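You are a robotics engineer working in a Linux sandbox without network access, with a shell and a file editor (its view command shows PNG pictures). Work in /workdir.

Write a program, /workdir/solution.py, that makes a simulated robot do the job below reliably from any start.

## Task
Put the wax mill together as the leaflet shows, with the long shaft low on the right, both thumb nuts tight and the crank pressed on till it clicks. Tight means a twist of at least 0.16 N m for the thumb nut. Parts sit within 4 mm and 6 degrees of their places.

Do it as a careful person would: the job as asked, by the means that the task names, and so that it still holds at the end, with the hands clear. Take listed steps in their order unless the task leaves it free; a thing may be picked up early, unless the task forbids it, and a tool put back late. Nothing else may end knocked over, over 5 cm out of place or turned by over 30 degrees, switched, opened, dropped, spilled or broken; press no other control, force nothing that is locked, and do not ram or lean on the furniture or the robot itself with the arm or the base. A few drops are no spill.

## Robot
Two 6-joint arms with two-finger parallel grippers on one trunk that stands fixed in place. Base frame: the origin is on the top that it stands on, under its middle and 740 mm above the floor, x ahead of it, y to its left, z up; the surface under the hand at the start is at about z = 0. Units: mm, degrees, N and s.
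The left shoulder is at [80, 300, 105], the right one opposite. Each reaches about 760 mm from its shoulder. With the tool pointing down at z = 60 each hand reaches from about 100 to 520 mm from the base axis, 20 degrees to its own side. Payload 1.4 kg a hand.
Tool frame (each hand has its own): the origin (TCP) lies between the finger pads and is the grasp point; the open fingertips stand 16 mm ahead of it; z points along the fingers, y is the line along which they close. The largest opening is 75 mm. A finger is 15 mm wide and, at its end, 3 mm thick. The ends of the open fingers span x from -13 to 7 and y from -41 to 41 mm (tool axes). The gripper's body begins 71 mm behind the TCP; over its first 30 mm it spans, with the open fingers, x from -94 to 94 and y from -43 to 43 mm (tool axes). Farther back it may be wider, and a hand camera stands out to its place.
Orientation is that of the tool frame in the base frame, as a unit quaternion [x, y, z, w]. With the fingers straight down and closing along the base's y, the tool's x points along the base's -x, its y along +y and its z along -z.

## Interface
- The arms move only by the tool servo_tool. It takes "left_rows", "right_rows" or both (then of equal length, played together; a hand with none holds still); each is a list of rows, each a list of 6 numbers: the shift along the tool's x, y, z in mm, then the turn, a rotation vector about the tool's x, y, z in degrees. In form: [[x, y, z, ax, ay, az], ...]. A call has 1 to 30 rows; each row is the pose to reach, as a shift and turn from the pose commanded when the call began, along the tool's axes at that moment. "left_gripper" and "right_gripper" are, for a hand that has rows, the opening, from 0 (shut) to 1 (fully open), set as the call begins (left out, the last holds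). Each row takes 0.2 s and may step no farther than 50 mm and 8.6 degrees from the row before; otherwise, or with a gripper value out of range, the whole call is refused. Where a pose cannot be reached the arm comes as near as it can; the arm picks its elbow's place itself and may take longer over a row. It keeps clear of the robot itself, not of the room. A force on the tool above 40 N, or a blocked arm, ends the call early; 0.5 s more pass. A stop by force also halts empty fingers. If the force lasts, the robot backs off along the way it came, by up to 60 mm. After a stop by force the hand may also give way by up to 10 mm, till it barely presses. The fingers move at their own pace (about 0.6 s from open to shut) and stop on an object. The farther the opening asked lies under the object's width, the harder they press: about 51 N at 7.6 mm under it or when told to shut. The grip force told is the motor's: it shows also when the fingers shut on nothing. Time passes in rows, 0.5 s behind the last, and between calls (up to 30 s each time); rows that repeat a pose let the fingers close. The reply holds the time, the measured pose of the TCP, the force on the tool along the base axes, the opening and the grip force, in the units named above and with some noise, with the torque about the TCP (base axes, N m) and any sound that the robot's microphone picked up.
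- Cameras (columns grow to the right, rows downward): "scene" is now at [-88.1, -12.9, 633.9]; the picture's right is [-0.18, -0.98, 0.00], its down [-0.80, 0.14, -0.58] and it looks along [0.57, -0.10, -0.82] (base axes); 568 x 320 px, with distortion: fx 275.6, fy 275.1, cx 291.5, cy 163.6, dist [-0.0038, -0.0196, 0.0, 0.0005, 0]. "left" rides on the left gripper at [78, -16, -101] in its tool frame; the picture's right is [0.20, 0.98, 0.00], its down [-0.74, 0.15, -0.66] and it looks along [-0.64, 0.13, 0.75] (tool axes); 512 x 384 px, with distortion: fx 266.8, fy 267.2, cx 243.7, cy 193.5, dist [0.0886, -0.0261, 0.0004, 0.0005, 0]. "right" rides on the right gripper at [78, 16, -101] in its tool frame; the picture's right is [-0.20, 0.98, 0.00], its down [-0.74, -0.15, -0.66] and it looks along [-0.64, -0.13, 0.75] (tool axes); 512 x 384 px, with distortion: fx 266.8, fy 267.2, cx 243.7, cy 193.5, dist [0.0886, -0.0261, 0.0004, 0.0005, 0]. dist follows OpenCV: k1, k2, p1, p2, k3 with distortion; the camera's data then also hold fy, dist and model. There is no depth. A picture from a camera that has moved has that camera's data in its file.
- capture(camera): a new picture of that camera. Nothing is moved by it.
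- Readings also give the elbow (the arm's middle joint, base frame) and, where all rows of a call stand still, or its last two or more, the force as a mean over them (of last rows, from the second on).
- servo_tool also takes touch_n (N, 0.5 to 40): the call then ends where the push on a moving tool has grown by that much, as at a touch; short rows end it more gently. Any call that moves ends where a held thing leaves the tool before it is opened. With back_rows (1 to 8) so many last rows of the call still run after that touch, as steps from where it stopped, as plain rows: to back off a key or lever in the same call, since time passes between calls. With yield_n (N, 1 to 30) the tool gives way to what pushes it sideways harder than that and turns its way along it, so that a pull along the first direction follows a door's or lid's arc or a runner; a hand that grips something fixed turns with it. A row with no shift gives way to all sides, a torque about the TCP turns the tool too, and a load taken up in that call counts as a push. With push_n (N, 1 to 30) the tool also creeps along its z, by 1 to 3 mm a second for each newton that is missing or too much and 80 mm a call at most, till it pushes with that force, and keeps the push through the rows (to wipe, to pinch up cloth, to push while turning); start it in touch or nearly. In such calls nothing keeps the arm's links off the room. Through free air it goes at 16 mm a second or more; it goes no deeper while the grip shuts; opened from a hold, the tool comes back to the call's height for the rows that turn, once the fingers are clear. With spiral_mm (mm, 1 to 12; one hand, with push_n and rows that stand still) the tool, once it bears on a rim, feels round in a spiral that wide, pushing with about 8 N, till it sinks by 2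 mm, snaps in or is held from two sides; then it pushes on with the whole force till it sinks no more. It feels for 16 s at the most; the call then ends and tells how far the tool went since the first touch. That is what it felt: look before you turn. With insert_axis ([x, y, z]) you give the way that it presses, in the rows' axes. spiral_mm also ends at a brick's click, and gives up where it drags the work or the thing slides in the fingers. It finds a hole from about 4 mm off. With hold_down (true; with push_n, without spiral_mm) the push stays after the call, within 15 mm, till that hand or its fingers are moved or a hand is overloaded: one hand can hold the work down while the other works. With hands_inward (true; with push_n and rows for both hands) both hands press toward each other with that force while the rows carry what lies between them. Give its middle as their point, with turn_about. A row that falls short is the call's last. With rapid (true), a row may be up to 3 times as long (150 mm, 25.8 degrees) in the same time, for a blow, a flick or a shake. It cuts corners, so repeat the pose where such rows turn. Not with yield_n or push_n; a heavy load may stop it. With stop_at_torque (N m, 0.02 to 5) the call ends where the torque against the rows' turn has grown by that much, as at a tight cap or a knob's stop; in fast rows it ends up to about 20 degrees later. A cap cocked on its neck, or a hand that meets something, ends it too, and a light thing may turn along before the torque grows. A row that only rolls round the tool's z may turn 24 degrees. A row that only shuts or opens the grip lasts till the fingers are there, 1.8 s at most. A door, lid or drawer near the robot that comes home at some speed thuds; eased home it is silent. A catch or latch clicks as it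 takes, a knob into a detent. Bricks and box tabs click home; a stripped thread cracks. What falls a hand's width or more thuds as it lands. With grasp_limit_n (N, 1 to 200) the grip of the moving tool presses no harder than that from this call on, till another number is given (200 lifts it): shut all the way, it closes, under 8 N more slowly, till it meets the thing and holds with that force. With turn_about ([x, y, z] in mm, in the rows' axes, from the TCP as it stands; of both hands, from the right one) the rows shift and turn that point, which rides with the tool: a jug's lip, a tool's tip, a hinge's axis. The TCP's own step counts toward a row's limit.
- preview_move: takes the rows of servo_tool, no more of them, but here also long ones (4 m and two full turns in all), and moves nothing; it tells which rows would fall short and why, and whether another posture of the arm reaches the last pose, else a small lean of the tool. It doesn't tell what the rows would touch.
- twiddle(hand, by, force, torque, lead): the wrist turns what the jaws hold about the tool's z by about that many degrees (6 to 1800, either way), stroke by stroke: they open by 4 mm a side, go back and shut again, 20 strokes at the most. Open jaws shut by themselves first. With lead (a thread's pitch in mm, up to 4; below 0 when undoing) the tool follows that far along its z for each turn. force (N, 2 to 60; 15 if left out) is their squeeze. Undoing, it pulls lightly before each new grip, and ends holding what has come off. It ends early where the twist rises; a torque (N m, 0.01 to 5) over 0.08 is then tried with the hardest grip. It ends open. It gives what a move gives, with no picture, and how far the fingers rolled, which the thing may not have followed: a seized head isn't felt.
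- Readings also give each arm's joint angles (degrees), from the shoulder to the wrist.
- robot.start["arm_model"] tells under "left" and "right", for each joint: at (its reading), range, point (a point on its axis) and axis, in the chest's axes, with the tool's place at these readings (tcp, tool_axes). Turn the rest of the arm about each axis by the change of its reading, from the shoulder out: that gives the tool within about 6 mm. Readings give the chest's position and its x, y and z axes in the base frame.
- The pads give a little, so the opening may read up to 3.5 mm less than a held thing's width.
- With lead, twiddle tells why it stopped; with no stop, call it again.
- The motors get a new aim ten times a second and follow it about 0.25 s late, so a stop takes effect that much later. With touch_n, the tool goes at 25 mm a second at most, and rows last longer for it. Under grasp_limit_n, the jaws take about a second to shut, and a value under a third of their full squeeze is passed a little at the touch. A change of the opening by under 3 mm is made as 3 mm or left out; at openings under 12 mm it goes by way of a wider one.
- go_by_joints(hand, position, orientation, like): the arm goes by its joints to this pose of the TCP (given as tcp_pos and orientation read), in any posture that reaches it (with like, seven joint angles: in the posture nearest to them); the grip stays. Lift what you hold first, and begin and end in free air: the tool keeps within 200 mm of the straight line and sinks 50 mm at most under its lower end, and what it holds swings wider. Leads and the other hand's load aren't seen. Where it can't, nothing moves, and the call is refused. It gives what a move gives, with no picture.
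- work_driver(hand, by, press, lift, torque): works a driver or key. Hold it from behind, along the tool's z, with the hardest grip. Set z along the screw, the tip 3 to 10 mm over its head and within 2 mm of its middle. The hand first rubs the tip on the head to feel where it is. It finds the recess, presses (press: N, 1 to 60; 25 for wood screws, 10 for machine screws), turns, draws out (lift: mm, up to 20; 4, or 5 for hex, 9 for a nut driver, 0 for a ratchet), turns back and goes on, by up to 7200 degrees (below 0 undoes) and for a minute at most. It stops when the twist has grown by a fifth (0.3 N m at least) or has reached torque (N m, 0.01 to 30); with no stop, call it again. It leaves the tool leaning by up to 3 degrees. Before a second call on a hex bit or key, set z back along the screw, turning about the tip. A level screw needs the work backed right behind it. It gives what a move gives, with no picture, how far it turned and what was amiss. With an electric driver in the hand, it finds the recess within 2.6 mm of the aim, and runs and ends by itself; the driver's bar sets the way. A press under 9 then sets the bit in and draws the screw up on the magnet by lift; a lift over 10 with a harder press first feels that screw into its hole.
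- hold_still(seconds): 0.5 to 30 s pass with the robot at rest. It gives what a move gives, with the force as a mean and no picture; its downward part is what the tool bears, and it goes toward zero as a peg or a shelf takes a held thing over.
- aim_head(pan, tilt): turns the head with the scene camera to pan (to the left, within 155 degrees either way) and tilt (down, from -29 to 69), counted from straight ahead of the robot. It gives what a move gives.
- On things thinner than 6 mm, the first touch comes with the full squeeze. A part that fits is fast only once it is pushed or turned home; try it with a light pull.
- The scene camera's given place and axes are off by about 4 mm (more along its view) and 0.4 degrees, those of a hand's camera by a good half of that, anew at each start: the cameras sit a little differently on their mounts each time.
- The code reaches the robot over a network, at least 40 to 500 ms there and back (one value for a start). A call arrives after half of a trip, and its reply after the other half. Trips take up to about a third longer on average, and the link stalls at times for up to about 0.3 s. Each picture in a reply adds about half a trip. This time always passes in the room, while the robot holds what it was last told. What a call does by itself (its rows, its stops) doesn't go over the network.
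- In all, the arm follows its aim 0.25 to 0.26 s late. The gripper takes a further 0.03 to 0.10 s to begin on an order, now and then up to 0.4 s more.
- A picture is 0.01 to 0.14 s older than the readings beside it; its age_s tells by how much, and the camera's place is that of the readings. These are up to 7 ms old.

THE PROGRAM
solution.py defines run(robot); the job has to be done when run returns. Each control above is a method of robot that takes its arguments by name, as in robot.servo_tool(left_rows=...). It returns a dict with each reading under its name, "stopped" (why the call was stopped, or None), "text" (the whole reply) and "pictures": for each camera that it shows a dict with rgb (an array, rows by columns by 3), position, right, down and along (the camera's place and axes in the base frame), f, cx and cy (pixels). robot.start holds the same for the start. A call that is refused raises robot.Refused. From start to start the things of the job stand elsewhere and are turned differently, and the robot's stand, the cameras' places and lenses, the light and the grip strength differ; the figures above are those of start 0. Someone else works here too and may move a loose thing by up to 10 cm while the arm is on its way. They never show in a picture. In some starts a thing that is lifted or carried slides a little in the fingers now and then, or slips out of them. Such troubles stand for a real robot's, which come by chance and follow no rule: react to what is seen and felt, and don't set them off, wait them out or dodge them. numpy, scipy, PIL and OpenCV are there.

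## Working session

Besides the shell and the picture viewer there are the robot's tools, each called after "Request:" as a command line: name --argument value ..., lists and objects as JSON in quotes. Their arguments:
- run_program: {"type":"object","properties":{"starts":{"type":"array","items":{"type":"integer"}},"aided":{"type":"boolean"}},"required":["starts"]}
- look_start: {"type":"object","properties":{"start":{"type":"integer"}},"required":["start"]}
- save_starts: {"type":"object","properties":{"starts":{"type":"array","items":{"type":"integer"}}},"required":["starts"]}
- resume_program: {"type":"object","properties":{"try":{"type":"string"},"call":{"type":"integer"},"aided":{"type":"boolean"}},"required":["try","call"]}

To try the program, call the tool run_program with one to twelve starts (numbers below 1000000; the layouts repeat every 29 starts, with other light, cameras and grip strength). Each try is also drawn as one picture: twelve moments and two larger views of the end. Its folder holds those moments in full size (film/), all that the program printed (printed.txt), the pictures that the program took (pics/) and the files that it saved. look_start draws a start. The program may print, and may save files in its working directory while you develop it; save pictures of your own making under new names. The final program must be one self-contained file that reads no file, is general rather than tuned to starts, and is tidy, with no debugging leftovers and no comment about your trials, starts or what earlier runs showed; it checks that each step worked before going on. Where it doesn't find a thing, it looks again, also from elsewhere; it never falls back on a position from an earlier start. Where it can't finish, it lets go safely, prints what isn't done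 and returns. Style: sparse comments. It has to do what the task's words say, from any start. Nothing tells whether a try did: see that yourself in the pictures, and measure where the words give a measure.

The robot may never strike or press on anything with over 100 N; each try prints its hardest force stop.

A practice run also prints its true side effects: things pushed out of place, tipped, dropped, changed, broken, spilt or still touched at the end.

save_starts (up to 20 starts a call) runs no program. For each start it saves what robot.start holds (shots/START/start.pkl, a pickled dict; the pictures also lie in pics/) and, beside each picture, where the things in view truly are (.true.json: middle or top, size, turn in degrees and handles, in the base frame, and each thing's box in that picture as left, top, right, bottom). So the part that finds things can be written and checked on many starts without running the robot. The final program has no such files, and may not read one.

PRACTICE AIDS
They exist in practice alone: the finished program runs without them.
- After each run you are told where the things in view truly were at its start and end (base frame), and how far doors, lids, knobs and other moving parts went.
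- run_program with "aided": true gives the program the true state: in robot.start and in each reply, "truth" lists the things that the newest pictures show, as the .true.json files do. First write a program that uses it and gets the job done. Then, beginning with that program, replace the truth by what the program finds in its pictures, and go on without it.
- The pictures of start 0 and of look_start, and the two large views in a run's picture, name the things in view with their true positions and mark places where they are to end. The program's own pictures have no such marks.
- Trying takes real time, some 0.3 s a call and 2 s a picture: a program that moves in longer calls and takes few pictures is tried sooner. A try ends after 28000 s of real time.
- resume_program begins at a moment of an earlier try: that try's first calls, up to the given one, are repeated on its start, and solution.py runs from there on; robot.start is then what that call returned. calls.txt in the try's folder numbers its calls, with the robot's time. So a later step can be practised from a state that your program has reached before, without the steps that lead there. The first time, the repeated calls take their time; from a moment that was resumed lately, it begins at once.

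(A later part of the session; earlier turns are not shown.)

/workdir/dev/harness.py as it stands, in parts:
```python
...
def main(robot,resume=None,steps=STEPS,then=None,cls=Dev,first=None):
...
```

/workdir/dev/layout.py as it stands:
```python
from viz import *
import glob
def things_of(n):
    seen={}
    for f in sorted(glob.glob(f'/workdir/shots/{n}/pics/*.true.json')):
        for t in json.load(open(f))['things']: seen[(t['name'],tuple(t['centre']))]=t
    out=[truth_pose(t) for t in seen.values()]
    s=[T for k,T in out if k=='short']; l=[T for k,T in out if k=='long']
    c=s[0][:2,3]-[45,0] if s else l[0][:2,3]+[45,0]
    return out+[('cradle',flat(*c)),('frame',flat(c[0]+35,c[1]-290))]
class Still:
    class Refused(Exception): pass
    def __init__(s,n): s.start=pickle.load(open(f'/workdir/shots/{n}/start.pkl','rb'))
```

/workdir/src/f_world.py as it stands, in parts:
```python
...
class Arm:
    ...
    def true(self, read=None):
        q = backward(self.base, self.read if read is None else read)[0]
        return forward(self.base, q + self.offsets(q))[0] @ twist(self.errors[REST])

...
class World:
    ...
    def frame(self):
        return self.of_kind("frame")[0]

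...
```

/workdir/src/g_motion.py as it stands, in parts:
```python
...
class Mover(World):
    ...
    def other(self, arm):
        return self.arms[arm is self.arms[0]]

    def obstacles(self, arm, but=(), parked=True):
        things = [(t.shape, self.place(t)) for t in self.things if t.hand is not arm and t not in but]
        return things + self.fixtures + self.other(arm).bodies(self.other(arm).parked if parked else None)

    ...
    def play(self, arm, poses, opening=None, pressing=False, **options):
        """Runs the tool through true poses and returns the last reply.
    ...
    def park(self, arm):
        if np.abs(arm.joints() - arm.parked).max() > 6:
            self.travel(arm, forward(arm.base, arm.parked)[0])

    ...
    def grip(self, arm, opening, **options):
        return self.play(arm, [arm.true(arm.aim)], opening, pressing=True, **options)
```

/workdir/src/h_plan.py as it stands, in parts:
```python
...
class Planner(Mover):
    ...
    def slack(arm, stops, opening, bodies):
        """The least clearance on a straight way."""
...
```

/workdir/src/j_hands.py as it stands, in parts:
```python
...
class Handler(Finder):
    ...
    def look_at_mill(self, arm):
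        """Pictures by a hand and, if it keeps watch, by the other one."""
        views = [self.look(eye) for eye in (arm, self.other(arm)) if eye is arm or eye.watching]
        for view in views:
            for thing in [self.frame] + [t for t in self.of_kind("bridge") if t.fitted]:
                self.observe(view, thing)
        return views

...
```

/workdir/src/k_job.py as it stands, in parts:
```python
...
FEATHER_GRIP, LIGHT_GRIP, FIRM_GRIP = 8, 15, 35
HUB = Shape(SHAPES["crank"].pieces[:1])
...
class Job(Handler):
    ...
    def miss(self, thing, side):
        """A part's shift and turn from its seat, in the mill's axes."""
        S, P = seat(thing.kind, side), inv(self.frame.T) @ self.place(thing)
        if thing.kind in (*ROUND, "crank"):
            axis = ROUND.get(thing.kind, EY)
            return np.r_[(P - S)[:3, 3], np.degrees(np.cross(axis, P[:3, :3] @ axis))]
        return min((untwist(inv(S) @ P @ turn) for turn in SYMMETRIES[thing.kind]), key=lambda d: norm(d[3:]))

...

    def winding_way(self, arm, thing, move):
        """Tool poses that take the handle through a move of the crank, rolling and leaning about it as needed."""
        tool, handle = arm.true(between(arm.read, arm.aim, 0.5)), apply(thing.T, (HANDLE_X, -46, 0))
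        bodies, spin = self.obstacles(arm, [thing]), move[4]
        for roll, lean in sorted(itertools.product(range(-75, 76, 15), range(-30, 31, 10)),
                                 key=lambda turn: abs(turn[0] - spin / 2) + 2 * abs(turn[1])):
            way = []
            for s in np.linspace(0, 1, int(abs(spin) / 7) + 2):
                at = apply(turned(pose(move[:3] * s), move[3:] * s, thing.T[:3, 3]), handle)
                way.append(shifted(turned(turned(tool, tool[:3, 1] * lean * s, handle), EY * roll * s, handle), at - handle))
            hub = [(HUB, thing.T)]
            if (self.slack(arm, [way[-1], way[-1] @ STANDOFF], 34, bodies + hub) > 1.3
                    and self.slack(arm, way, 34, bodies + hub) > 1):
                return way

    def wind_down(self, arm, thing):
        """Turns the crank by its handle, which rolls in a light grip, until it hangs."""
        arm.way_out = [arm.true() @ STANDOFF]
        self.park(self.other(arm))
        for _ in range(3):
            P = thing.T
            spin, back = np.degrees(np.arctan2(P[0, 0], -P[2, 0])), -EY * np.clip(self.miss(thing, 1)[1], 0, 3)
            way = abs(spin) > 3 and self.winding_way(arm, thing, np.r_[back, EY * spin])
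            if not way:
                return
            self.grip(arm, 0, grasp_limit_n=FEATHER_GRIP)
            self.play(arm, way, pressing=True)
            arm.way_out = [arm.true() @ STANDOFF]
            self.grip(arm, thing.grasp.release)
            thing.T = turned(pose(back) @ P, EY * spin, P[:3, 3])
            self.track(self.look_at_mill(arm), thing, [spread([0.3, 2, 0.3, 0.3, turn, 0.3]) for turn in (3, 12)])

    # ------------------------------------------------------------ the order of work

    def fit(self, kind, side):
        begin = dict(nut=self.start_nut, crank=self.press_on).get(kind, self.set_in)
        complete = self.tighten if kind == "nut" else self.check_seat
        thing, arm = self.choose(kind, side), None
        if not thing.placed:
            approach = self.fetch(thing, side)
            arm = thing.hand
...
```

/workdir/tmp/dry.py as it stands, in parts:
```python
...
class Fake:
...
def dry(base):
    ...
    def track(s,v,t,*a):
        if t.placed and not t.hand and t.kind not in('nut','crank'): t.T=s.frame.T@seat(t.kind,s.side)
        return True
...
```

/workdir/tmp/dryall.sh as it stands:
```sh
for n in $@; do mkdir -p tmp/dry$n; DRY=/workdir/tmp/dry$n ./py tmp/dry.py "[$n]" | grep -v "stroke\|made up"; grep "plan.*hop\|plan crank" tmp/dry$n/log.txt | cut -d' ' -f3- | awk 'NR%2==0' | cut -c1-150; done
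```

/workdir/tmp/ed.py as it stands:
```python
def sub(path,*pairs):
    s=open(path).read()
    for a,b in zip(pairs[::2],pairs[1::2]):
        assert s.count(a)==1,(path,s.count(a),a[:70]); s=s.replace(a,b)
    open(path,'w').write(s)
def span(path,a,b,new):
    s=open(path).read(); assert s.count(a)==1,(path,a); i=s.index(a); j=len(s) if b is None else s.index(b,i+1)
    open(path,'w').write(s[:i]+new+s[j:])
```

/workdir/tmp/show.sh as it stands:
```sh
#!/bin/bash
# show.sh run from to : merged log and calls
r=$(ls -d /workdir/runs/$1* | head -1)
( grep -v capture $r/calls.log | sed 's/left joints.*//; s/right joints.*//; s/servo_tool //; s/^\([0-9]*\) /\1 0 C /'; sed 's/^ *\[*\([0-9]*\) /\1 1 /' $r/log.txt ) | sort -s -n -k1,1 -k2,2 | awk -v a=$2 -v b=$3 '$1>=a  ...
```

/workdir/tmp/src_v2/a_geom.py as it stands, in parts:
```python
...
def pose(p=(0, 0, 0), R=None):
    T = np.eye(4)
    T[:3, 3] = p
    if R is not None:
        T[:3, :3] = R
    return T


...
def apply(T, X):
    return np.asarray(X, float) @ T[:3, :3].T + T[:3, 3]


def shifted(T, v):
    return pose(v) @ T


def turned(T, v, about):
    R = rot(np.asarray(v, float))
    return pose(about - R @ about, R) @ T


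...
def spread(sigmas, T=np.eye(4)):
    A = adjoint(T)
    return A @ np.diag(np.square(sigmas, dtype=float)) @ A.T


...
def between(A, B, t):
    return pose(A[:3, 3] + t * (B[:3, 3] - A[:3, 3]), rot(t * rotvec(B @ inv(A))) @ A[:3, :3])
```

```bash
cd /workdir; cat > tmp/t2.py <<'E'
from dry import *
import dry as D
class X(dry(Dev)):
    def winding_way(s,arm,thing,move):
        tool, handle = arm.true(between(arm.read, arm.aim, 0.5)), apply(thing.T, (HANDLE_X, -46, 0))
        print('frame',s.frame.T[:3,3],'tool',tool[:3,3],tool[:3,2].round(2).tolist(),tool[:3,0].round(2).tolist())
        bodies, spin = s.obstacles(arm, [thing])+[(HUB, thing.T)], move[4]
        for lean in range(-30,31,10):
          row=[]
          for roll in range(-75,76,15):
            way=[]
            for u in np.linspace(0, 1, int(abs(spin) / 7) + 2):
                at = apply(turned(pose(move[:3] * u), move[3:] * u, thing.T[:3, 3]), handle)
                way.append(shifted(turned(turned(tool, tool[:3, 1] * lean * u, handle), EY * roll * u, handle), at - handle))
            row.append('%4.1f/%4.1f'%(s.slack(arm, [way[-1], way[-1] @ STANDOFF], 34, bodies),s.slack(arm,way,34,bodies)))
          print(lean,*row)
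        return super().winding_way(arm,thing,move)
for n in (6,17):
    D.n=n; main(Fake(n),cls=X)
E
./py tmp/t2.py | grep -v stroke
```

```text
made up nut
[23 59s] no watcher for trough
[73 117s] no watcher for short
frame [ 298. -100.    0.] tool [ 327.7 -239.   141.1] [0.72, 0.34, -0.6] [0.26, -0.94, -0.22]
-30 -9.0/-9.0 -9.0/-9.0 -9.0/-9.0 -9.0/-9.0 -9.0/-9.0 -9.0/-9.0 -9.0/ 0.0 -9.0/ 0.0 -9.0/-0.8  3.3/-0.8 -9.0/-0.8
-20 -9.0/-9.0 -9.0/-9.0 -9.0/-9.0 -9.0/-9.0 -9.0/-9.0 -9.0/-1.0 -9.0/-0.7  3.3/-0.4  3.3/-1.1  3.3/-1.2 -9.0/-1.4
-10 -9.0/-9.0 -9.0/-9.0 -9.0/-9.0 -9.0/-9.0 -9.0/-9.0 -1.0/-2.3  0.0/-2.4 -0.5/-2.4  0.5/-1.5 -0.5/-1.5 -9.0/-1.4
0 -9.0/-9.0 -9.0/-9.0 -9.0/-9.0 -9.0/-9.0 -9.0/-9.0 -1.8/-4.9 -1.2/-4.0 -1.5/-4.9 -1.1/-3.7 -1.1/-4.5 -9.0/-4.5
10 -9.0/-9.0 -9.0/-9.0 -9.0/-9.0 -9.0/-9.0 -9.0/-9.0 -1.8/-3.9 -3.2/-4.6 -4.4/-4.0 -2.8/-3.9 -3.2/-3.5 -9.0/-3.5
20 -9.0/-9.0 -9.0/-9.0 -9.0/-9.0 -9.0/-9.0 -9.0/-9.0 -2.0/-4.6 -3.4/-3.9 -5.6/-4.3 -4.2/-5.3 -5.1/-4.0 -9.0/-4.4
30 -9.0/-9.0 -9.0/-9.0 -9.0/-9.0 -9.0/-9.0 -2.8/-4.1 -3.6/-5.3 -3.9/-6.6 -7.0/-7.4 -6.0/-6.7 -7.3/-6.3 -9.0/-7.0
[316 452s] wound 140 -> 140
[321 460s] end
made up nut
[81 118s] no watcher for short
frame [ 298. -100.    0.] tool [ 353.4 -239.9  109.7] [0.16, 0.42, -0.89] [0.07, -0.91, -0.42]
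-30 -9.0/-9.0 -9.0/-9.0 -9.0/-9.0 -9.0/-9.0 -9.0/-9.0 -9.0/ 1.1 -9.0/ 1.2 -9.0/ 1.6 -9.0/-9.0 -9.0/-9.0 -9.0/-9.0
-20 -9.0/-9.0 -9.0/-9.0 -9.0/-9.0 -9.0/ 0.0 -9.0/ 0.0  3.3/ 0.4  3.3/ 0.4 -9.0/ 0.8 -9.0/-9.0 -9.0/-9.0 -9.0/-9.0
-10 -9.0/-9.0 -9.0/-9.0 -9.0/-9.0  2.5/-1.1  1.4/-0.4  1.4/-0.8  1.9/-0.8  1.4/ 0.0 -9.0/-9.0 -9.0/-9.0 -9.0/-9.0
0 -9.0/-9.0 -9.0/-9.0 -9.0/-9.0 -1.1/-2.5 -1.0/-2.5 -1.5/-2.9  0.0/-2.5 -1.0/-2.9 -9.0/-9.0 -9.0/-9.0 -9.0/-9.0
10 -9.0/-9.0 -9.0/-9.0 -9.0/-9.0 -2.7/-4.5 -3.1/-4.5 -3.1/-4.8 -3.1/-5.5 -2.8/-5.3 -9.0/-9.0 -9.0/-9.0 -9.0/-9.0
20 -9.0/-9.0 -9.0/-9.0 -2.0/-4.8 -2.7/-5.0 -5.7/-3.6 -2.8/-3.6 -3.2/-3.4 -5.7/-4.9 -9.0/-9.0 -9.0/-9.0 -9.0/-9.0
30 -9.0/-9.0 -9.0/-9.0 -2.3/-3.5 -3.4/-4.0 -6.6/-5.8 -5.4/-5.0 -6.0/-5.0 -6.3/-7.0 -9.0/-9.0 -9.0/-9.0 -9.0/-9.0
[301 416s] wound 100 -> 100
[306 423s] end
```

```bash
cd /workdir; cat > tmp/t.py <<'E'
from ed import *
span('src/k_job.py','    def winding_way(self','    def wind_down(self','''    def winding_way(self, arm, thing, move):
        """Tool poses that take the handle through a move of the crank, rolling and leaning about it as needed."""
        tool, handle = arm.true(between(arm.read, arm.aim, 0.5)), apply(thing.T, (HANDLE_X, -46, 0))
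        bodies, spin = self.obstacles(arm, [thing]) + [(HUB, thing.T)], move[4]
        for roll, lean in sorted(itertools.product(range(-75, 76, 15), range(-30, 31, 6)),
                                 key=lambda turn: abs(turn[0] - spin / 2) + 2 * abs(turn[1])):
            way = []
            for s in np.linspace(0, 1, int(abs(spin) / 7) + 2):
                at = apply(turned(pose(move[:3] * s), move[3:] * s, thing.T[:3, 3]), handle)
                leaning = turned(tool, tool[:3, 1] * lean * min(2 * s, 1), handle)
                way.append(shifted(turned(leaning, EY * roll * s, handle), at - handle))
            if all(self.slack(arm, stops, 34, bodies) > 1.3 for stops in ([way[-1], way[-1] @ STANDOFF], way)):
                return way

''')
E
./py tmp/t.py; (bash tmp/dryall.sh 6 0 > tmp/o1.txt 2>&1 &  bash tmp/dryall.sh 17 4 > tmp/o2.txt 2>&1; wait); grep "wound\|start\| s$" tmp/o1.txt tmp/o2.txt
cat > solution.py <<'E'
import sys; sys.path[:0]=['/workdir/dev']
from harness import *
def run(robot): main(robot)
E
```

```text
tmp/o1.txt:start 6
tmp/o1.txt:[316 452s] wound 140 -> 140
tmp/o1.txt:33 s
tmp/o1.txt:start 0
tmp/o1.txt:[304 412s] wound 100 -> 0
tmp/o1.txt:21 s
tmp/o2.txt:start 17
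tmp/o2.txt:[305 422s] wound 100 -> 0
tmp/o2.txt:25 s
tmp/o2.txt:start 4
tmp/o2.txt:[308 412s] wound 140 -> 0
tmp/o2.txt:28 s
```

```bash
cd /workdir; cat > tmp/t.py <<'E'
from ed import *
span('src/k_job.py','    def winding_way(self','    # ------------------------------------------------------------ the order','''    def winding_way(self, arm, thing, spin, back):
        """Tool poses that take the handle round by an angle, rolling and leaning about it as needed."""
        tool, handle = arm.true(between(arm.read, arm.aim, 0.5)), apply(thing.T, (HANDLE_X, -46, 0))
        bodies = self.obstacles(arm, [thing]) + [(HUB, thing.T)]
        turns = sorted(itertools.product(range(-75, 76, 15), range(-30, 31, 6)),
                       key=lambda turn: abs(turn[0] - spin / 2) + 2 * abs(turn[1]))

        def at(share, angle, roll, lean):
            leaning = turned(tool, tool[:3, 1] * lean * min(2 * share, 1), handle)
            moved = apply(turned(pose(back * share), EY * angle * share, thing.T[:3, 3]), handle)
            return shifted(turned(leaning, EY * roll * share, handle), moved - handle)

        for turn in turns:
            if self.slack(arm, [at(1, spin, *turn), at(1, spin, *turn) @ STANDOFF], 34, bodies) > 1.3:
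                for angle in (spin, spin - 360 * np.sign(spin)):
                    way = [at(share, angle, *turn) for share in np.linspace(0, 1, int(abs(angle) / 7) + 2)]
                    if self.slack(arm, way, 34, bodies) > 1.3:
                        return way

    def wind_down(self, arm, thing):
        """Turns the crank by its handle, which rolls in a light grip, until it hangs."""
        arm.way_out = [arm.true() @ STANDOFF]
        self.park(self.other(arm))
        for _ in range(3):
            P = thing.T
            spin, back = np.degrees(np.arctan2(P[0, 0], -P[2, 0])), -EY * np.clip(self.miss(thing, 1)[1], 0, 3)
            way = abs(spin) > 3 and self.winding_way(arm, thing, spin, back)
            if not way:
                return
            self.grip(arm, 0, grasp_limit_n=FEATHER_GRIP)
            self.play(arm, way, pressing=True)
            arm.way_out = [arm.true() @ STANDOFF]
            self.grip(arm, thing.grasp.release)
            thing.T = turned(pose(back) @ P, EY * spin, P[:3, 3])
            self.track(self.look_at_mill(arm), thing, [spread([0.3, 2, 0.3, 0.3, turn, 0.3]) for turn in (3, 12)])

''')
E
./py tmp/t.py; (bash tmp/dryall.sh 6 0 > tmp/o1.txt 2>&1 &  bash tmp/dryall.sh 17 4 > tmp/o2.txt 2>&1; wait); grep "wound\|start\| s$" tmp/o1.txt tmp/o2.txt
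```

```text
tmp/o1.txt:start 6
tmp/o1.txt:[321 462s] wound 140 -> 0
tmp/o1.txt:32 s
tmp/o1.txt:start 0
tmp/o1.txt:[305 417s] wound 100 -> 0
tmp/o1.txt:19 s
tmp/o2.txt:start 17
tmp/o2.txt:[306 427s] wound 100 -> 0
tmp/o2.txt:23 s
tmp/o2.txt:start 4
tmp/o2.txt:[309 416s] wound 140 -> 0
tmp/o2.txt:28 s
```

Request:
run_program --starts '[0,6]' --aided true

```text
start 0: the program ran to its end; ended at 166 s after 52 calls; force stops 0; side effects: none; picture: runs/018_start0/film.png
truly, at the start (base frame, mm): copper trough middle [485.0, 151.0, 23.0], turned 81.0 degrees; long shaft roller middle [268.0, 225.0, 30.0], turned 90.0 degrees; short shaft roller middle [358.0, 240.0, 30.0], turned -90.0 degrees; bearing block middle [258.0, -195.0, 15.0], turned -16.0 degrees; bearing block middle [189.0, 30.0, 15.0], turned 56.0 degrees; bridge plate middle [447.0, -315.0, 14.0], turned 89.0 degrees; feed board middle [451.0, -98.0, 6.0], turned -106.0 degrees; thumb nut middle [344.0, -466.0, 9.0], turned -66.0 degrees; mill crank middle [311.0, -293.0, 13.0], turned -27.0 degrees; leaflet middle [634.0, -271.0, 133.0], turned -95.0 degrees
truly, at the end (base frame, mm): copper trough middle [52.0, -169.0, 29.0], turned -175.0 degrees; short shaft roller middle [358.0, 240.0, 30.0], turned -90.0 degrees; bearing block middle [258.0, -195.0, 15.0], turned -16.0 degrees; bearing block middle [190.0, 31.0, 15.0], turned 69.0 degrees; bridge plate middle [447.0, -315.0, 14.0], turned 89.0 degrees; feed board middle [451.0, -98.0, 6.0], turned -106.0 degrees; thumb nut middle [344.0, -466.0, 9.0], turned -66.0 degrees; thumb nut middle [260.0, -481.0, 9.0], turned -122.0 degrees; mill crank middle [311.0, -293.0, 13.0], turned -27.0 degrees; leaflet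 middle [634.0, -271.0, 133.0], turned -95.0 degrees
  ! 27 heard: thud stopped in row 22 (left hand): the held thing left the tool; the commanded pose is now the measure
[27 71s] TROUBLE the trough slipped out of the fingers ['travel', 'run_free', 'play', 'call']
[30 76s] TROUBLE no grasp was found for the trough ['fetch', 'pick', 'plan', 'plan']
[30 76s] TROUBLE no grasp was found for the trough ['fetch', 'pick', 'plan', 'plan']
[40 120s] TROUBLE no grasp was found for the trough ['fetch', 'pick', 'plan', 'plan']
[40 120s] TROUBLE no grasp was found for the trough ['fetch', 'pick', 'plan', 'plan']
[40 120s] TROUBLE no grasp was found for the trough ['fetch', 'pick', 'plan', 'plan']
[40 120s] TROUBLE no grasp was found for the trough ['fetch', 'pick', 'plan', 'plan']
[52 166s] TROUBLE no grasp was found for the trough ['fetch', 'pick', 'plan', 'plan']
[52 166s] TROUBLE no grasp was found for the trough ['fetch', 'pick', 'plan', 'plan']
[52 166s] TROUBLE no grasp was found for the trough ['fetch', 'pick', 'plan', 'plan']
[52 166s] GAVE UP ('trough', 1)
[52 166s] end

start 6: the program ran to its end; ended at 1354 s after 936 calls; force stops 6, the hardest at 46 N; side effects: none; picture: runs/018_start6/film.png
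truly, at the start (base frame, mm): copper trough middle [527.0, 144.0, 23.0], turned 20.0 degrees; long shaft roller middle [218.0, 175.0, 30.0], turned 90.0 degrees; short shaft roller middle [308.0, 190.0, 30.0], turned -90.0 degrees; bearing block middle [329.0, -242.0, 15.0], turned -128.0 degrees; bearing block middle [410.0, -182.0, 15.0], turned -69.0 degrees; bridge plate middle [317.0, -560.0, 14.0], turned 76.0 degrees; feed board middle [162.0, -109.0, 6.0], turned -100.0 degrees; thumb nut middle [71.0, -491.0, 9.0], turned 96.0 degrees; mill crank middle [330.0, -372.0, 13.0], turned 1.0 degrees; leaflet middle [602.0, -392.0, 133.0], turned -90.0 degrees
truly, at the end (base frame, mm): copper trough middle [297.0, -100.0, 35.0], turned -90.0 degrees; long shaft roller middle [298.0, -114.0, 90.0], turned 180.0 degrees; short shaft roller middle [298.0, -100.0, 134.0], turned 0.0 degrees; bridge plate middle [298.0, -99.0, 186.0], turned -90.0 degrees; feed board middle [230.0, -100.0, 108.0], turned -90.0 degrees; thumb nut middle [322.0, -29.0, 189.0], turned 108.0 degrees; thumb nut middle [274.0, -171.0, 189.0], turned -119.0 degrees; mill crank middle [297.0, -230.0, 61.0], turned 179.0 degrees; leaflet middle [602.0, -392.0, 133.0], turned -90.0 degrees
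[52 117s] no watcher for trough
[370 592s] stroke h180.4 firm 1 angle 81 M -0.28 g34 True
[375 600s] stroke h180.1 firm 1 angle 3 M -0.17 g32 True
[477 820s] stroke h180.6 firm 1 angle 99 M -0.01 g32 True
[482 828s] stroke h180.3 firm 1 angle 11 M -0.06 g35 True
[495 848s] no watcher for board
[522 882s] no watcher for crank
  ! 550 stopped in row 3 (right hand): the force on the tool passed its limit at 43 N (the readings are from after the
[552 909s] TROUBLE the crank did not click ['press_on']
  ! 617 stopped in row 3 (right hand): the force on the tool passed its limit at 43 N (the readings are from after the
[620 982s] TROUBLE the crank did not click ['press_on']
  ! 676 stopped in row 3 (right hand): the force on the tool passed its limit at 43 N (the readings are from after the
[679 1050s] TROUBLE the crank did not click ['press_on']
[707 1099s] no watcher for crank
  ! 737 stopped in row 3 (right hand): the force on the tool passed its limit at 42 N (the readings are from after the
[739 1128s] TROUBLE the crank did not click ['press_on']
[755 1154s] no watcher for crank
  ! 795 stopped in row 3 (right hand): the force on the tool passed its limit at 46 N (the readings are from after the
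[797 1193s] TROUBLE the crank did not click ['press_on']
  ! 856 stopped in row 3 (right hand): the force on the tool passed its limit at 41 N (the readings are from after the
[859 1259s] TROUBLE the crank did not click ['press_on']
  ! 913 heard: snap
[931 1346s] wound 89 -> -2
[936 1354s] end
```

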